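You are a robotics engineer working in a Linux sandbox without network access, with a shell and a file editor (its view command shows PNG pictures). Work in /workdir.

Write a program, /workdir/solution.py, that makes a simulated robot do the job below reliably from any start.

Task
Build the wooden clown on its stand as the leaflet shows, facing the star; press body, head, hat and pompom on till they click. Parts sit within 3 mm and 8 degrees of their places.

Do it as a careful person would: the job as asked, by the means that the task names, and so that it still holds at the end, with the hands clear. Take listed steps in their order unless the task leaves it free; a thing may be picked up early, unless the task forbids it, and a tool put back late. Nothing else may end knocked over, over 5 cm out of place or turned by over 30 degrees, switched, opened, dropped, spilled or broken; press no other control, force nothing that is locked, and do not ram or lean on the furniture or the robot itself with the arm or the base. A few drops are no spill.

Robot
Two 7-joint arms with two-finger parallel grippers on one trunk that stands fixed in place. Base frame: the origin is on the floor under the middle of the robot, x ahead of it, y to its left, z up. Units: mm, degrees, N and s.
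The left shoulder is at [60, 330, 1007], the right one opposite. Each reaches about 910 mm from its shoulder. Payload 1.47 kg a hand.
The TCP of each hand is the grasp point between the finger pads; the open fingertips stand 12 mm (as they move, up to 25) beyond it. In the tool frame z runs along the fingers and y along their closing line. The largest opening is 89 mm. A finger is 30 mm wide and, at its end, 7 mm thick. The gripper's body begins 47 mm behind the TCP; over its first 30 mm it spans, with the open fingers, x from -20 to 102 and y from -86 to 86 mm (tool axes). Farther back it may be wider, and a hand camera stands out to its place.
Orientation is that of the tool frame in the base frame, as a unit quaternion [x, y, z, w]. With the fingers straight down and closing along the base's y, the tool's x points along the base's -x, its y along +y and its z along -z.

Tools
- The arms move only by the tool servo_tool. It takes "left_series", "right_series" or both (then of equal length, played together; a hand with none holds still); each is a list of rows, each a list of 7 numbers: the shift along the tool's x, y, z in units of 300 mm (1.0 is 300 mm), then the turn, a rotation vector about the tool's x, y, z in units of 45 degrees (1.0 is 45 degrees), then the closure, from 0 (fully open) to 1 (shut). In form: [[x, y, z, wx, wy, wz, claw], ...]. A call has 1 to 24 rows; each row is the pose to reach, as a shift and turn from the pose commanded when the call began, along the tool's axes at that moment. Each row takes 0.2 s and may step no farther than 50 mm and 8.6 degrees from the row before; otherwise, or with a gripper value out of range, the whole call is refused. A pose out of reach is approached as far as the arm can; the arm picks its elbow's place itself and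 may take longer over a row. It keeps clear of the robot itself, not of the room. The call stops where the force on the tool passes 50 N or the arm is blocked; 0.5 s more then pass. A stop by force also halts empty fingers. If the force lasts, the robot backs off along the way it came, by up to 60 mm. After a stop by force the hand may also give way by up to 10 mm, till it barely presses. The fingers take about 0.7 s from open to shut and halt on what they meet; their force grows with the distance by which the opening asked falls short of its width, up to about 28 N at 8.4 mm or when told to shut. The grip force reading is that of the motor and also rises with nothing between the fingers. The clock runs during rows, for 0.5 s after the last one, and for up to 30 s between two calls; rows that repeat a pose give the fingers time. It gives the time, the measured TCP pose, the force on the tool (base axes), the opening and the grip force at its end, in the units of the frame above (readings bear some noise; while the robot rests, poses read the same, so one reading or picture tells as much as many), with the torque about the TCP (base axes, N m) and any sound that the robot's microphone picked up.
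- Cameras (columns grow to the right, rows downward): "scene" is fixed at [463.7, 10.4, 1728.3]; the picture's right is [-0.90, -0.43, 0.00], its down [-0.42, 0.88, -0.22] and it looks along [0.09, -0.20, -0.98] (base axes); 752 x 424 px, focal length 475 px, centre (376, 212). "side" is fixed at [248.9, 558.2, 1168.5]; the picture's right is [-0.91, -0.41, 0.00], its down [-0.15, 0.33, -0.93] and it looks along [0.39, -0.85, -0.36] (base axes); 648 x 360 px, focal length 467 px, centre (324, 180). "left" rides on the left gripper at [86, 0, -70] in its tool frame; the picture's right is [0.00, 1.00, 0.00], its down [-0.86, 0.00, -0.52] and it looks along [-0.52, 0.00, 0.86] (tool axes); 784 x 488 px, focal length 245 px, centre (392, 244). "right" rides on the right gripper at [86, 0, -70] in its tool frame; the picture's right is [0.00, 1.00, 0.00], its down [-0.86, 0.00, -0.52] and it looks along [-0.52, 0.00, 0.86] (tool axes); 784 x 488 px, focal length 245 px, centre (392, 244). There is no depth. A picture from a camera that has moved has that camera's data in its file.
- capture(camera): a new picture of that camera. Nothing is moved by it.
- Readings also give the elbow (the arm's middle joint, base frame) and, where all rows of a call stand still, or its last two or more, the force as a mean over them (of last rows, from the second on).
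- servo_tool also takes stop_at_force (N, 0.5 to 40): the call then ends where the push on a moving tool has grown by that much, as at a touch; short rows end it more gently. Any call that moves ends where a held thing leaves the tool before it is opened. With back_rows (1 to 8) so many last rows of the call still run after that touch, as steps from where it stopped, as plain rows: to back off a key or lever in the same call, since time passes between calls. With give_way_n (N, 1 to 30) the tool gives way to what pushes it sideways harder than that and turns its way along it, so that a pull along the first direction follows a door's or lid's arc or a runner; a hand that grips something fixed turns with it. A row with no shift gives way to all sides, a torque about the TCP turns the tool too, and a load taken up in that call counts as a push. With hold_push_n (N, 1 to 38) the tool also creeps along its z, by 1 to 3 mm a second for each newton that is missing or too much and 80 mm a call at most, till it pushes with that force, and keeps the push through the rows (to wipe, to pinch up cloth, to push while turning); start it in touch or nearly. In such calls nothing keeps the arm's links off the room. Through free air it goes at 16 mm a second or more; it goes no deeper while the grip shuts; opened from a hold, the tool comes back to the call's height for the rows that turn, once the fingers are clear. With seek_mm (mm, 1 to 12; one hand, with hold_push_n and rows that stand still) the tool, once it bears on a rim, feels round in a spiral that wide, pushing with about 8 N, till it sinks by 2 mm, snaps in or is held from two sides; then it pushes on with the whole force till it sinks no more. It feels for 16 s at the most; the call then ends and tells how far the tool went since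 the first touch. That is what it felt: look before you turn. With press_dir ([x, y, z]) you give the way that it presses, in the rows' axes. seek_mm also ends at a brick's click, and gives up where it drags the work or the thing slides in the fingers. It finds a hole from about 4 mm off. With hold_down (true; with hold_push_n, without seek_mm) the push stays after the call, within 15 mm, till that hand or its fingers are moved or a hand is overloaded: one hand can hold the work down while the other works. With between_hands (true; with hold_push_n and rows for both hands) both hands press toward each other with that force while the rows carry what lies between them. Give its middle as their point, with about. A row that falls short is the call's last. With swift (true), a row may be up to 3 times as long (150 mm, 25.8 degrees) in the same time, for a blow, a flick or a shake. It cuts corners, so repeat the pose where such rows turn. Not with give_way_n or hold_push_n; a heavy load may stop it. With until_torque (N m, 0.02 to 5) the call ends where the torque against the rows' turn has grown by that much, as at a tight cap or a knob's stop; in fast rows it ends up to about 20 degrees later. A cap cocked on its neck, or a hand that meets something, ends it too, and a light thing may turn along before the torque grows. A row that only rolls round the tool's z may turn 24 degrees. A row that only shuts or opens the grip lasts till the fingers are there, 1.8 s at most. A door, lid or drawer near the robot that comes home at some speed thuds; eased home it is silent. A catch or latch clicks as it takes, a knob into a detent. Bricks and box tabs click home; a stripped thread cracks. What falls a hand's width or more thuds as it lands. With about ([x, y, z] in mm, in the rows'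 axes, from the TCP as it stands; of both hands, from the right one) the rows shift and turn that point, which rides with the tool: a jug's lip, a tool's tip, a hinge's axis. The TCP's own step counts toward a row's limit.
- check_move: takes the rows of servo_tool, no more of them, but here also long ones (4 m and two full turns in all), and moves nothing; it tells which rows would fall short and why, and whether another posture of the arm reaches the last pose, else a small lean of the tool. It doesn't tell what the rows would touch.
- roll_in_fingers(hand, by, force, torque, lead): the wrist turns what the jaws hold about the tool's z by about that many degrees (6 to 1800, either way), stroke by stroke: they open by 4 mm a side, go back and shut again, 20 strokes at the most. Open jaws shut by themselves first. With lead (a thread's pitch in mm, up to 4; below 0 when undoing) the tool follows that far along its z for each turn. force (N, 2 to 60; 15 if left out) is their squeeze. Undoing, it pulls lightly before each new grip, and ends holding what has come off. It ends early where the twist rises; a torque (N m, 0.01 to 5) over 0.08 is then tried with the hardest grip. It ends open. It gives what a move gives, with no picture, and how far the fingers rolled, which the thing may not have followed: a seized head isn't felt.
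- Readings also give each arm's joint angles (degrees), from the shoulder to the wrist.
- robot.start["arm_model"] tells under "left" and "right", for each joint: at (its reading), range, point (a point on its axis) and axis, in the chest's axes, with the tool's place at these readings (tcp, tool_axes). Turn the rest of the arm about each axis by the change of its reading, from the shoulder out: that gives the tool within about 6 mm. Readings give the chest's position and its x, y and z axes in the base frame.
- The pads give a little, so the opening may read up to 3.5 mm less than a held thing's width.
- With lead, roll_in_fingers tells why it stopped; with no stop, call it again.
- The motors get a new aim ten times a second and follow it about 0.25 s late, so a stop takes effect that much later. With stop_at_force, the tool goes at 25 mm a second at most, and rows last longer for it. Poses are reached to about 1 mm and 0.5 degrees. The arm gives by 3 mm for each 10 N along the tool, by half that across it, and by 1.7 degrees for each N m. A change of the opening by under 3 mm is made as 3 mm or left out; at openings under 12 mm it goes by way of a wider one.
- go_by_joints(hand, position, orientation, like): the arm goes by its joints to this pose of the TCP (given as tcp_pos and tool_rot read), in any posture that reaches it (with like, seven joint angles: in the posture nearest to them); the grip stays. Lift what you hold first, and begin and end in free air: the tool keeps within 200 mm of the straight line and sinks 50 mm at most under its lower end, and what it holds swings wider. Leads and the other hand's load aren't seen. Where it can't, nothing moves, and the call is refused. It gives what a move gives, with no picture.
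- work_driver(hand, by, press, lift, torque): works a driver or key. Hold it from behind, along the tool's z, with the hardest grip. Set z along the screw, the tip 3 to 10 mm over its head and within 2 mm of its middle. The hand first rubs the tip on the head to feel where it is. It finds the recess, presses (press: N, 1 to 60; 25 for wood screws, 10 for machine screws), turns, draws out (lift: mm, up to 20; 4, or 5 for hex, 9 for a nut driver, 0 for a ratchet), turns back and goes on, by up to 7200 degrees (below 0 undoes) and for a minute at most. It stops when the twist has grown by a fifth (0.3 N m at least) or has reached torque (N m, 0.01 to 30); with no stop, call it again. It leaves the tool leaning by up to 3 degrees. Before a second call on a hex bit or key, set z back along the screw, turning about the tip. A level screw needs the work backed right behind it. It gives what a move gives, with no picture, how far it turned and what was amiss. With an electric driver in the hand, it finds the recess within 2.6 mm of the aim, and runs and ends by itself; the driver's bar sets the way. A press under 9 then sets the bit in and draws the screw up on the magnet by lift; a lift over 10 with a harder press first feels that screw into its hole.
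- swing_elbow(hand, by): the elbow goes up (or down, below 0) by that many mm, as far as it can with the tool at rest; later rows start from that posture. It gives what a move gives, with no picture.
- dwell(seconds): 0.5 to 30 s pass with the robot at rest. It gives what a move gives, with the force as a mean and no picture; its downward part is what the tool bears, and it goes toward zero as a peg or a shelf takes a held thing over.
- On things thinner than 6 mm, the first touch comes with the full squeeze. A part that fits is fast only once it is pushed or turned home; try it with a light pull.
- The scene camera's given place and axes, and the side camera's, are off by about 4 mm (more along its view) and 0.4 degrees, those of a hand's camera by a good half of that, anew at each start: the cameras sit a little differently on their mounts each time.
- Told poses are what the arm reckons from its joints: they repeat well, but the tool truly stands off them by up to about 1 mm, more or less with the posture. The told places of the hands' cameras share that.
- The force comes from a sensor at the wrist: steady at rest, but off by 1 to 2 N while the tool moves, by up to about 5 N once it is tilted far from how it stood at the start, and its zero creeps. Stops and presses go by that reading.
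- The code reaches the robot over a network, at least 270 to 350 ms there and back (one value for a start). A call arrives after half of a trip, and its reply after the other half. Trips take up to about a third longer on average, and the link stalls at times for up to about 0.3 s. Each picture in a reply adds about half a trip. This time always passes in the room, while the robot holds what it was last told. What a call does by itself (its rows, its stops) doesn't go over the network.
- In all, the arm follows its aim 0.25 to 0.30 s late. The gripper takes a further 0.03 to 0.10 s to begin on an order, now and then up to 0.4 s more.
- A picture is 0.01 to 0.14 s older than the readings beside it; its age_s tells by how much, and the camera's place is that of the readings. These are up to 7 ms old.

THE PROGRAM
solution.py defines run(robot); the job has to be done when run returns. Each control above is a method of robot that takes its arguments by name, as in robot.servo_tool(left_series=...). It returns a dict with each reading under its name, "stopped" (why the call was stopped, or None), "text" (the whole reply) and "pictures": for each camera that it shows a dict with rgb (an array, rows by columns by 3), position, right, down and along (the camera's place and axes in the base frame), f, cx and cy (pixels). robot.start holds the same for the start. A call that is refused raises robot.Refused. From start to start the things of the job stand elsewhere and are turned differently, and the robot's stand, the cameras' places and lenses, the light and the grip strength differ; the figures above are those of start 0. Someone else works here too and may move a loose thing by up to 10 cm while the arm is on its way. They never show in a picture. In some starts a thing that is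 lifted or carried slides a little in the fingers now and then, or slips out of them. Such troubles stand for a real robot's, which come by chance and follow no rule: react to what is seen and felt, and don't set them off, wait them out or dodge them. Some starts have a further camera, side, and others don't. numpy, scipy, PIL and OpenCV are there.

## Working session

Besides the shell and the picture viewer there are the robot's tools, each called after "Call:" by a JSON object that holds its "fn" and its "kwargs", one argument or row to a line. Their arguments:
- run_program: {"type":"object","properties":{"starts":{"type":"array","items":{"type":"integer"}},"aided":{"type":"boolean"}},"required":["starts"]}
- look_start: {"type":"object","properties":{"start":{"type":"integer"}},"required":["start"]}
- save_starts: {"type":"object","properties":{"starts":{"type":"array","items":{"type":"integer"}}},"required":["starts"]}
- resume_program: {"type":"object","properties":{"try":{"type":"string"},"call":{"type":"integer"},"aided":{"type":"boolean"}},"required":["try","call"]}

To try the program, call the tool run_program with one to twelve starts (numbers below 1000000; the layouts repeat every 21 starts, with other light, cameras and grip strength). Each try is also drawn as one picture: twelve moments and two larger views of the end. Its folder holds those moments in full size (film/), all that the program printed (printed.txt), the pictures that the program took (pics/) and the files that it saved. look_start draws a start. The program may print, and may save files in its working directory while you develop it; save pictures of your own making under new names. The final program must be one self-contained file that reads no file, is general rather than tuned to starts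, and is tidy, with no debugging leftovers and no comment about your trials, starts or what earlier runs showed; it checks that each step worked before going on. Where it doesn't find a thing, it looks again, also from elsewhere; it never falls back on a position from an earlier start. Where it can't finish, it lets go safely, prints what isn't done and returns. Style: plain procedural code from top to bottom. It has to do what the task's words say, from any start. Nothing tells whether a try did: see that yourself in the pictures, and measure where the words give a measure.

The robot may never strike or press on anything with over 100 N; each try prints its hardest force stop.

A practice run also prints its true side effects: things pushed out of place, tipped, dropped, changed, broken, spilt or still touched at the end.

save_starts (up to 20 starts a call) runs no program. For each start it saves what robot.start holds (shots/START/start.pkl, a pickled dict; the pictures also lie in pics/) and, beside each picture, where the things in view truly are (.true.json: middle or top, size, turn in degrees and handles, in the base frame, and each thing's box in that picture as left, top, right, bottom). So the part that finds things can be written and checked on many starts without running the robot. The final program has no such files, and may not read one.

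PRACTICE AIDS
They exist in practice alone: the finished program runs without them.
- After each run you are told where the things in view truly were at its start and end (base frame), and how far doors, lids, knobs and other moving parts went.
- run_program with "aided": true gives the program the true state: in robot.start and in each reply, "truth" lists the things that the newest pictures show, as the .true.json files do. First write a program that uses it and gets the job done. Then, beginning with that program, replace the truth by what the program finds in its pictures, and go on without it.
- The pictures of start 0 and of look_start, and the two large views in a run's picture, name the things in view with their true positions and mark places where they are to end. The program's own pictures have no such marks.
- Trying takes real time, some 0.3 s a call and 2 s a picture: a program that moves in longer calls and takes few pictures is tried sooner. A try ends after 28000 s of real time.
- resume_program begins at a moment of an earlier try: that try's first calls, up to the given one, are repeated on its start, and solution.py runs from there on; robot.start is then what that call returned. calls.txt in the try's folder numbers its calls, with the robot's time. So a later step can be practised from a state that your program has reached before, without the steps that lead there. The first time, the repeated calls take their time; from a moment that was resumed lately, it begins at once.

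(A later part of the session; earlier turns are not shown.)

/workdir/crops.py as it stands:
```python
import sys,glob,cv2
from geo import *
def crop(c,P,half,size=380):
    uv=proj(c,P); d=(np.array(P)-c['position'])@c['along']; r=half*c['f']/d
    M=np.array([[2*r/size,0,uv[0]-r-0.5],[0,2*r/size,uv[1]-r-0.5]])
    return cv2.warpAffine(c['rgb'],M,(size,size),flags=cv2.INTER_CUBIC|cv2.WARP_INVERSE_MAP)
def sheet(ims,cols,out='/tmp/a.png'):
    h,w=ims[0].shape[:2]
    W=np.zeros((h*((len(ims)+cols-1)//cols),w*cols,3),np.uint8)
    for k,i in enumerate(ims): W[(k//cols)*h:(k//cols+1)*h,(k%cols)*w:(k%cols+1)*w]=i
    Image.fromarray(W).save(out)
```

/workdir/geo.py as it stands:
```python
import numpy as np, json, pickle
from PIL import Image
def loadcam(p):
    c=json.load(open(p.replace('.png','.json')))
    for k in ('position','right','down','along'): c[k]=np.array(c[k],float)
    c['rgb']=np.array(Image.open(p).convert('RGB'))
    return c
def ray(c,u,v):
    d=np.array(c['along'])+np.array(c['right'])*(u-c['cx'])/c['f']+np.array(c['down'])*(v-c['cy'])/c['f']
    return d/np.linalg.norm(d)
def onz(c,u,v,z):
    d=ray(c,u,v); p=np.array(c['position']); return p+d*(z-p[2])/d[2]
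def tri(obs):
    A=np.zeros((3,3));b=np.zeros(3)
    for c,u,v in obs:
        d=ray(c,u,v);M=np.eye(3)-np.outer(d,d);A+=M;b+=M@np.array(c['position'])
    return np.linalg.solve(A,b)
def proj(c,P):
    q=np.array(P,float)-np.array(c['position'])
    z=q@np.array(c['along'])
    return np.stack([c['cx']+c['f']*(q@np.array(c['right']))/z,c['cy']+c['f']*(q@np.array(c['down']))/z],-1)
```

View /tmp/a.png

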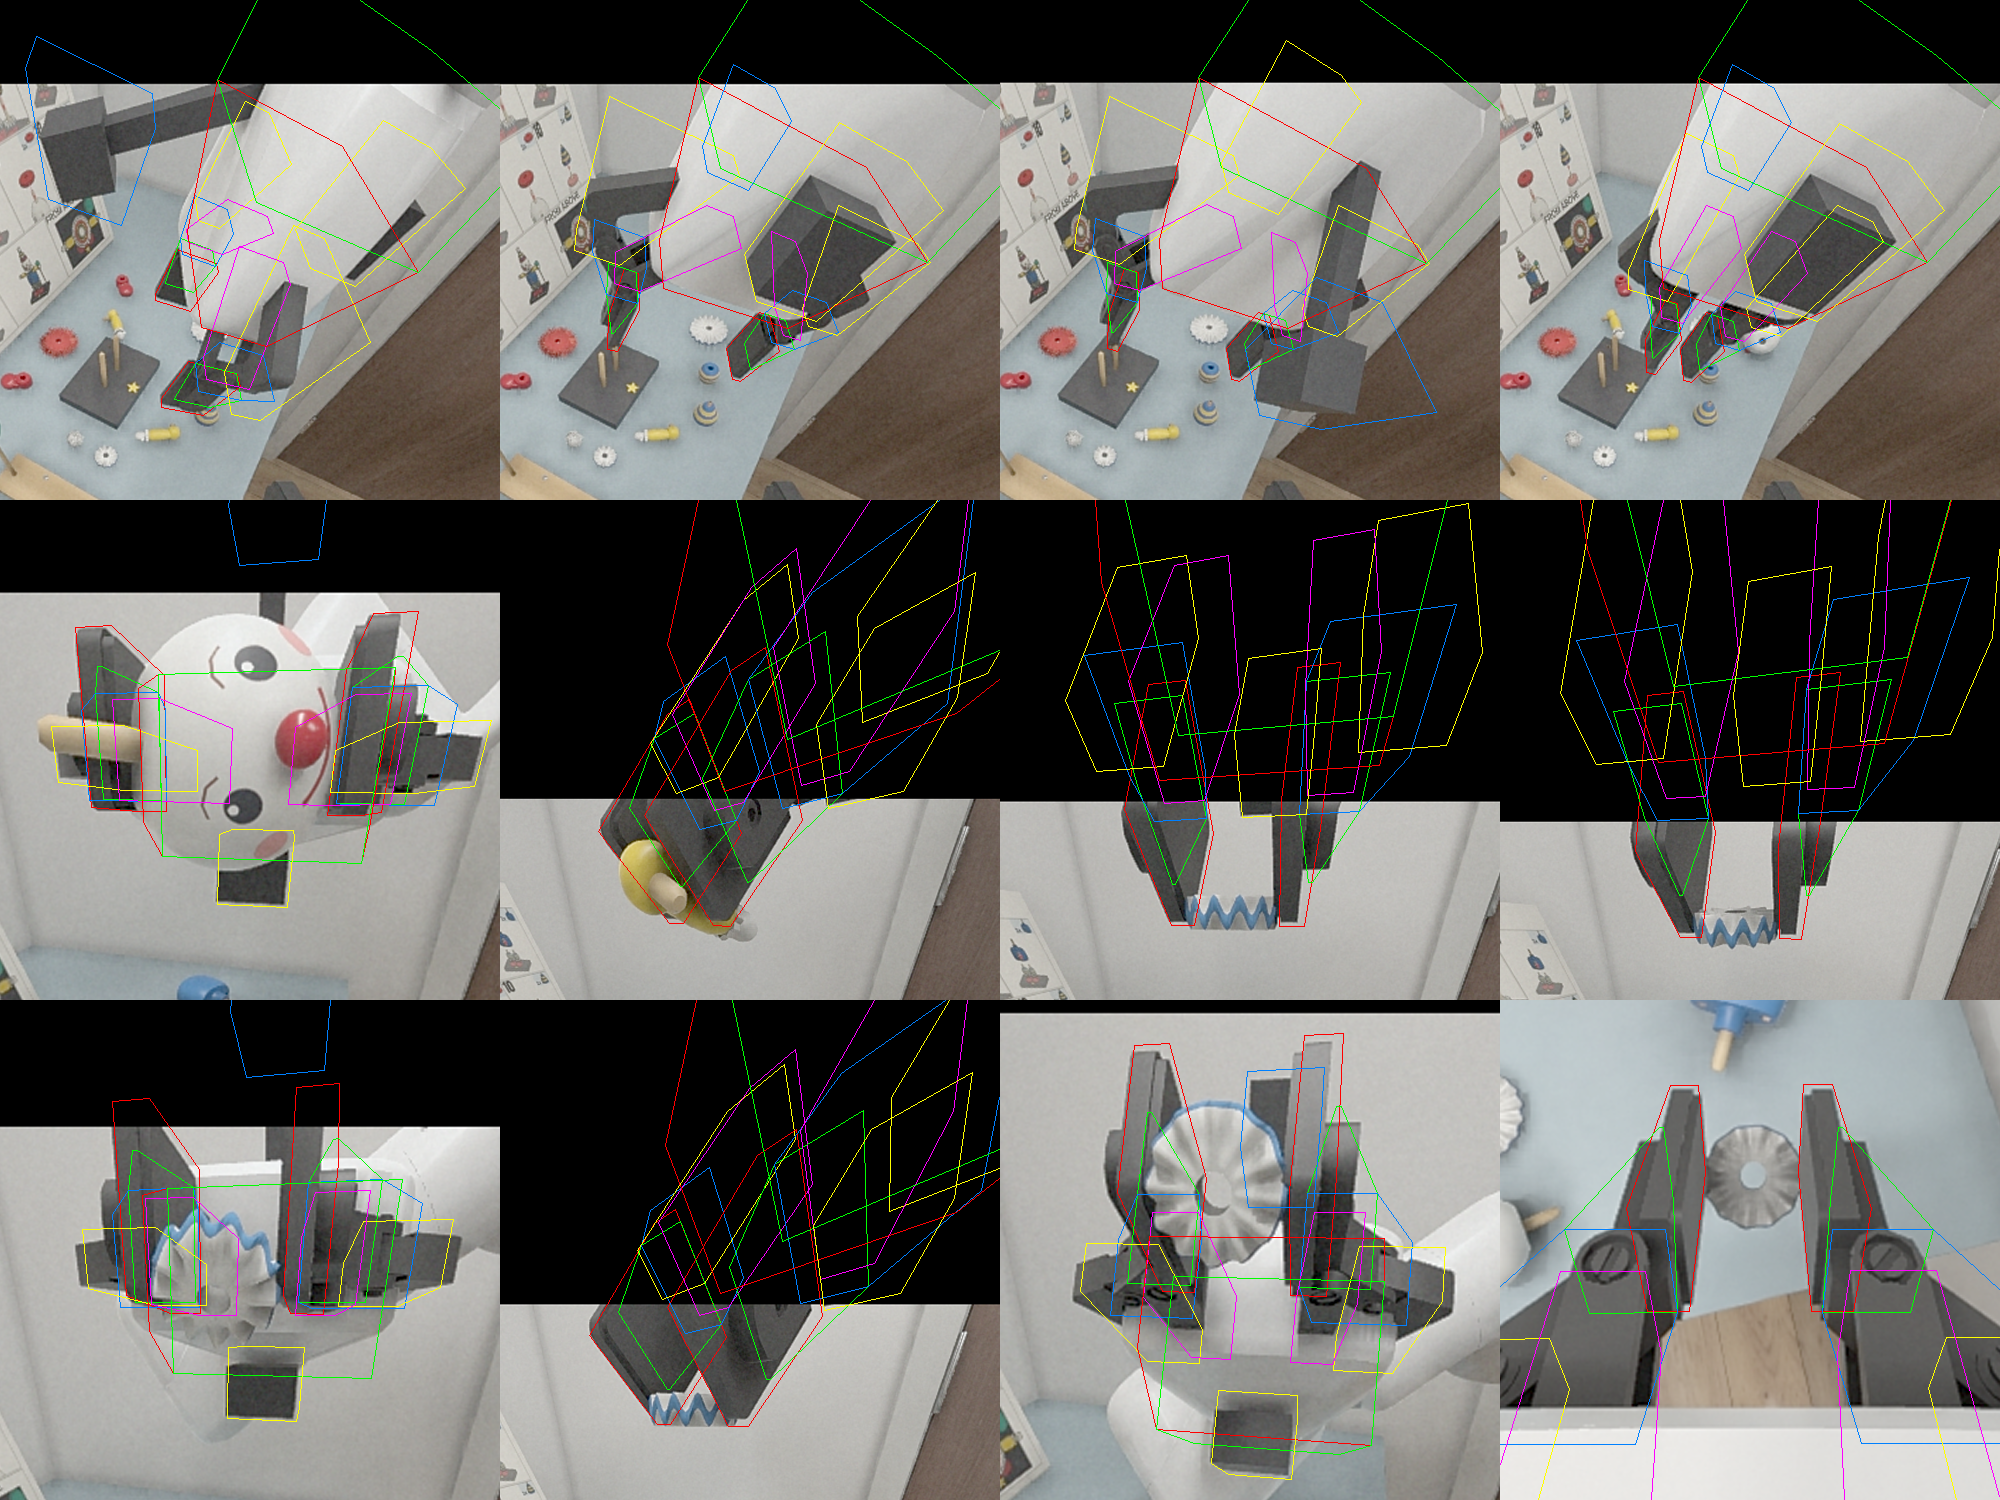

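```bash
cd /workdir; cat > /tmp/c2.py <<'E'
import sys,glob,cv2; sys.path.insert(0,'/workdir')
from geo import *
fs=sorted(glob.glob('runs/006_start12/cal*.png'))+sorted(glob.glob('runs/006_start12/*_held0.png'))+sorted(glob.glob('runs/006_start12/stand*.png'))
for f in fs:
    c=loadcam(f); H,W=c['rgb'].shape[:2]
    u,v=np.meshgrid(np.arange(W)+.5,np.arange(H)+.5)
    d=c['along']+c['right']*((u-c['cx'])/c['f'])[...,None]+c['down']*((v-c['cy'])/c['f'])[...,None]
    P=c['position']+d*((740-c['position'][2])/d[...,2])[...,None]
    m=(P[...,0]>500)&(P[...,0]<840)&(P[...,1]>-470)&(P[...,1]<200)&(d[...,2]<0); m[420:]=0
    t=np.median(c['rgb'][m].astype(float),0); q=c['rgb'][m].astype(float)+1
    print(f[-18:],t,np.median(np.log(q[:,[0,2]]/q[:,1:2]),0).round(3),c['rgb'].mean().round(), c['rgb'][455:470,380:400].mean((0,1)).round())
from crops import *
ims=[]
for f,u,v,r in (('leaf4',255,65,50),('leaf4',545,215,55),('leaf3',470,165,40),('leaf3',475,60,60),('leaf1',465,160,95),('leaf1',135,140,125),('leaf1',345,310,50),('leaf5',190,140,100)):
    c=loadcam(f'runs/003_start0/{f}.png')
    M=np.array([[-2*r/450,0,u+r],[0,-2*r/450,v+r]])
    ims.append(cv2.warpAffine(c['rgb'],M,(450,450),flags=cv2.INTER_CUBIC|cv2.WARP_INVERSE_MAP))
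sheet(ims,4)
E
python3 /tmp/c2.py
```

```text
start12/calL10.png [114. 125. 126.] [-0.108  0.018] 98.0 [134. 134. 131.]
start12/calL11.png [114. 126. 127.] [-0.109  0.017] 96.0 [131. 131. 125.]
start12/calL12.png [108. 120. 120.] [-0.103  0.016] 118.0 [203. 204. 201.]
_start12/calL7.png [131. 145. 146.] [-0.106  0.019] 133.0 [233. 232. 226.]
_start12/calL8.png [111. 123. 124.] [-0.107  0.016] 105.0 [195. 193. 189.]
_start12/calL9.png [103. 114. 116.] [-0.111  0.019] 86.0 [152. 150. 145.]
_start12/calR0.png [136. 152. 154.] [-0.104  0.024] 142.0 [236. 233. 228.]
_start12/calR1.png [131. 143. 143.] [-0.103  0.025] 133.0 [200. 197. 193.]
_start12/calR2.png [133. 146. 148.] [-0.104  0.025] 120.0 [184. 182. 177.]
_start12/calR3.png [139. 154. 156.] [-0.105  0.025] 127.0 [145. 144. 141.]
_start12/calR4.png [136. 150. 153.] [-0.105  0.025] 122.0 [185. 185. 182.]
_start12/calR5.png [139. 153. 154.] [-0.105  0.027] 135.0 [129. 129. 126.]
_start12/calR6.png [141. 156. 159.] [-0.104  0.024] 149.0 [254. 253. 251.]
rt12/arm_held0.png [129. 144. 148.] [-0.108  0.025] 133.0 [175. 173. 167.]
/balloon_held0.png [141. 152. 155.] [-0.103  0.022] 142.0 [230. 228. 222.]
t12/bead_held0.png [135. 149. 151.] [-0.104  0.025] 134.0 [203. 202. 197.]
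t12/body_held0.png [131. 146. 149.] [-0.105  0.026] 117.0 [131. 132. 130.]
rt12/hat_held0.png [145. 160. 162.] [-0.102  0.024] 142.0 [214. 213. 208.]
2/pompom_held0.png [138. 150. 148.] [-0.103  0.021] 130.0 [187. 187. 182.]
t12/ruff_held0.png [129. 142. 145.] [-0.105  0.025] 126.0 [205. 204. 199.]
t12/shoe_held0.png [120. 134. 138.] [-0.107  0.027] 125.0 [182. 180. 174.]
start12/stand0.png [127. 142. 143.] [-0.106  0.023] 134.0 [214. 212. 207.]
start12/stand1.png [134. 149. 148.] [-0.105  0.024] 143.0 [251. 251. 249.]
start12/stand2.png [141. 154. 152.] [-0.099  0.023] 140.0 [234. 232. 228.]
start12/stand3.png [135. 150. 152.] [-0.105  0.024] 142.0 [226. 224. 220.]
start12/stand4.png [142. 154. 149.] [-0.098  0.02 ] 147.0 [242. 241. 238.]
```

View /tmp/a.png

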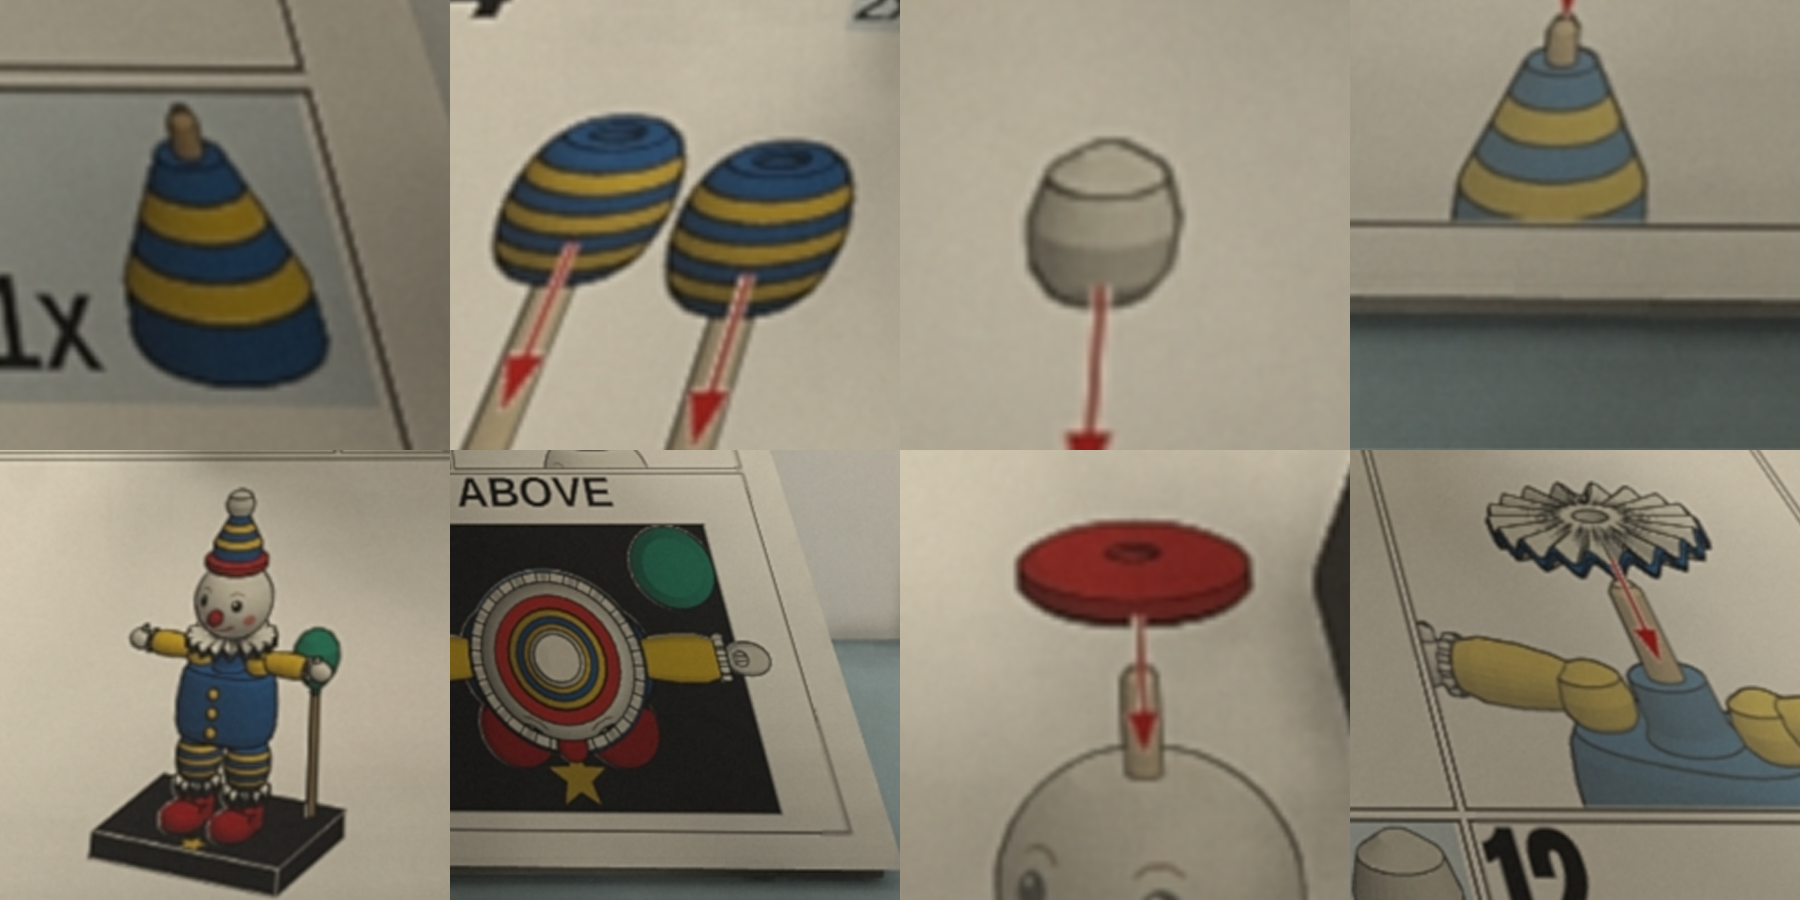

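```bash
cd /workdir; python3 - <<'E'
from crops import *
ims=[]
for f,(u0,v0,u1,v1) in (('leaf0',(280,50,540,240)),('leaf5',(0,0,1,1))):
    pass
c=loadcam('runs/003_start0/leaf0.png')
im=cv2.resize(c['rgb'][50:240,280:540],None,fx=5,fy=5,interpolation=cv2.INTER_CUBIC)
Image.fromarray((255*(im/255)**.7).astype(np.uint8)).save('/tmp/a.png')
E
```

```text
(no output)
```

View /tmp/a.png

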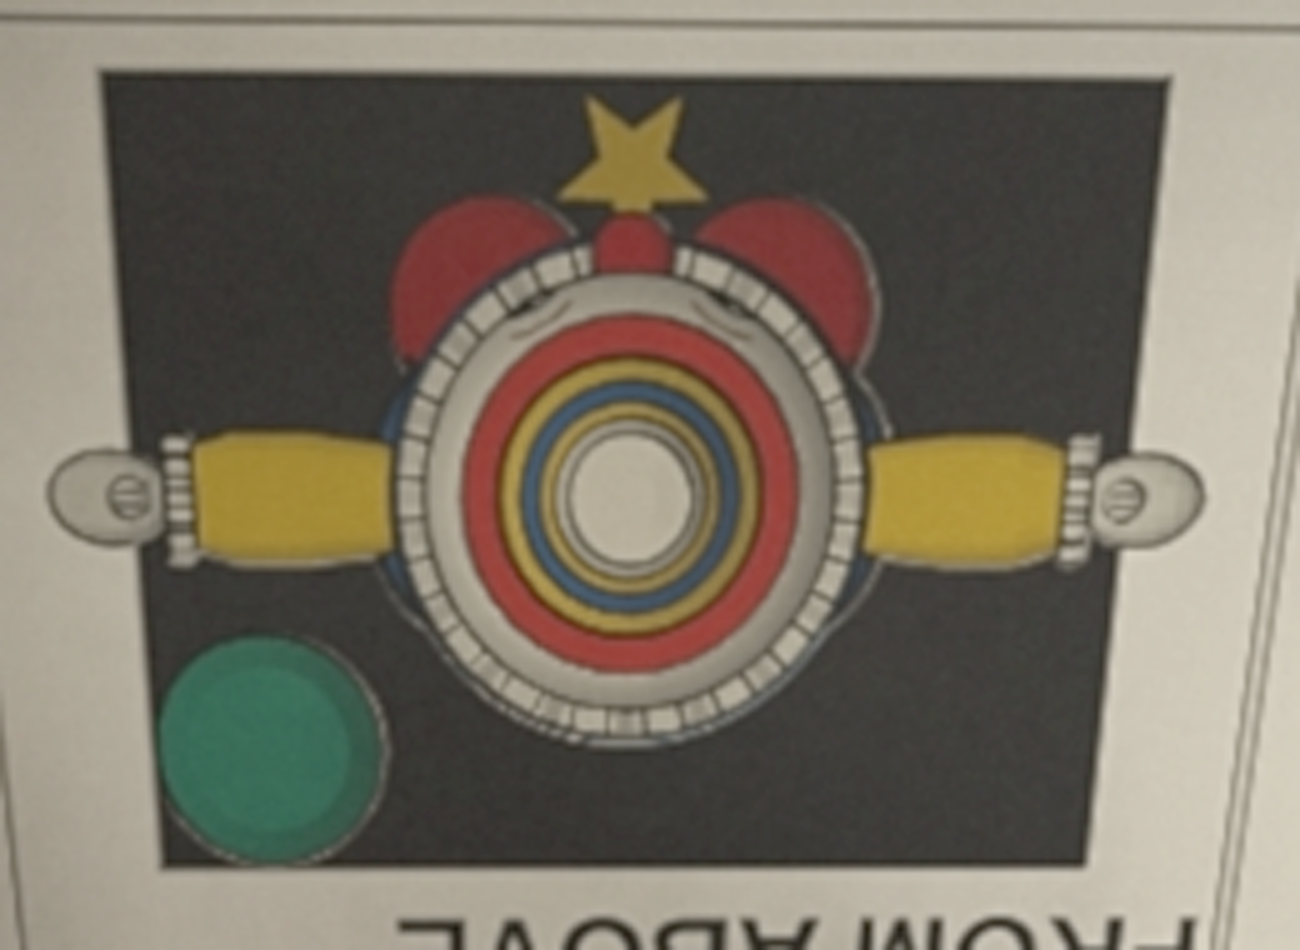

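```bash
cd /workdir; python3 - <<'E'
from crops import *
im=np.array(Image.open('/tmp/a.png'))
src=np.float32([(101,70),(1169,79),(1085,867),(163,867)])
k=9
dst=np.float32([(56,-42),(-56,-42),(-56,42),(56,42)])
H=cv2.getPerspectiveTransform(src,np.float32([(650+x*k,450-y*k) for x,y in dst]))
o=cv2.warpPerspective(im,H,(1300,900),flags=cv2.INTER_CUBIC)
for x in range(-70,71,10): cv2.line(o,(650+x*k,0),(650+x*k,900),(0,255,255) if x else (255,0,255),1)
for y in range(-40,41,10): cv2.line(o,(0,450-y*k),(1300,450-y*k),(0,255,255) if y else (255,0,255),1)
for s in (-1,1): cv2.circle(o,(int(650+s*15*k),int(450+19.5*k)),int(11.5*k),(255,255,255),1)
Image.fromarray(o).save('/tmp/b.png')
E
```

```text
(no output)
```

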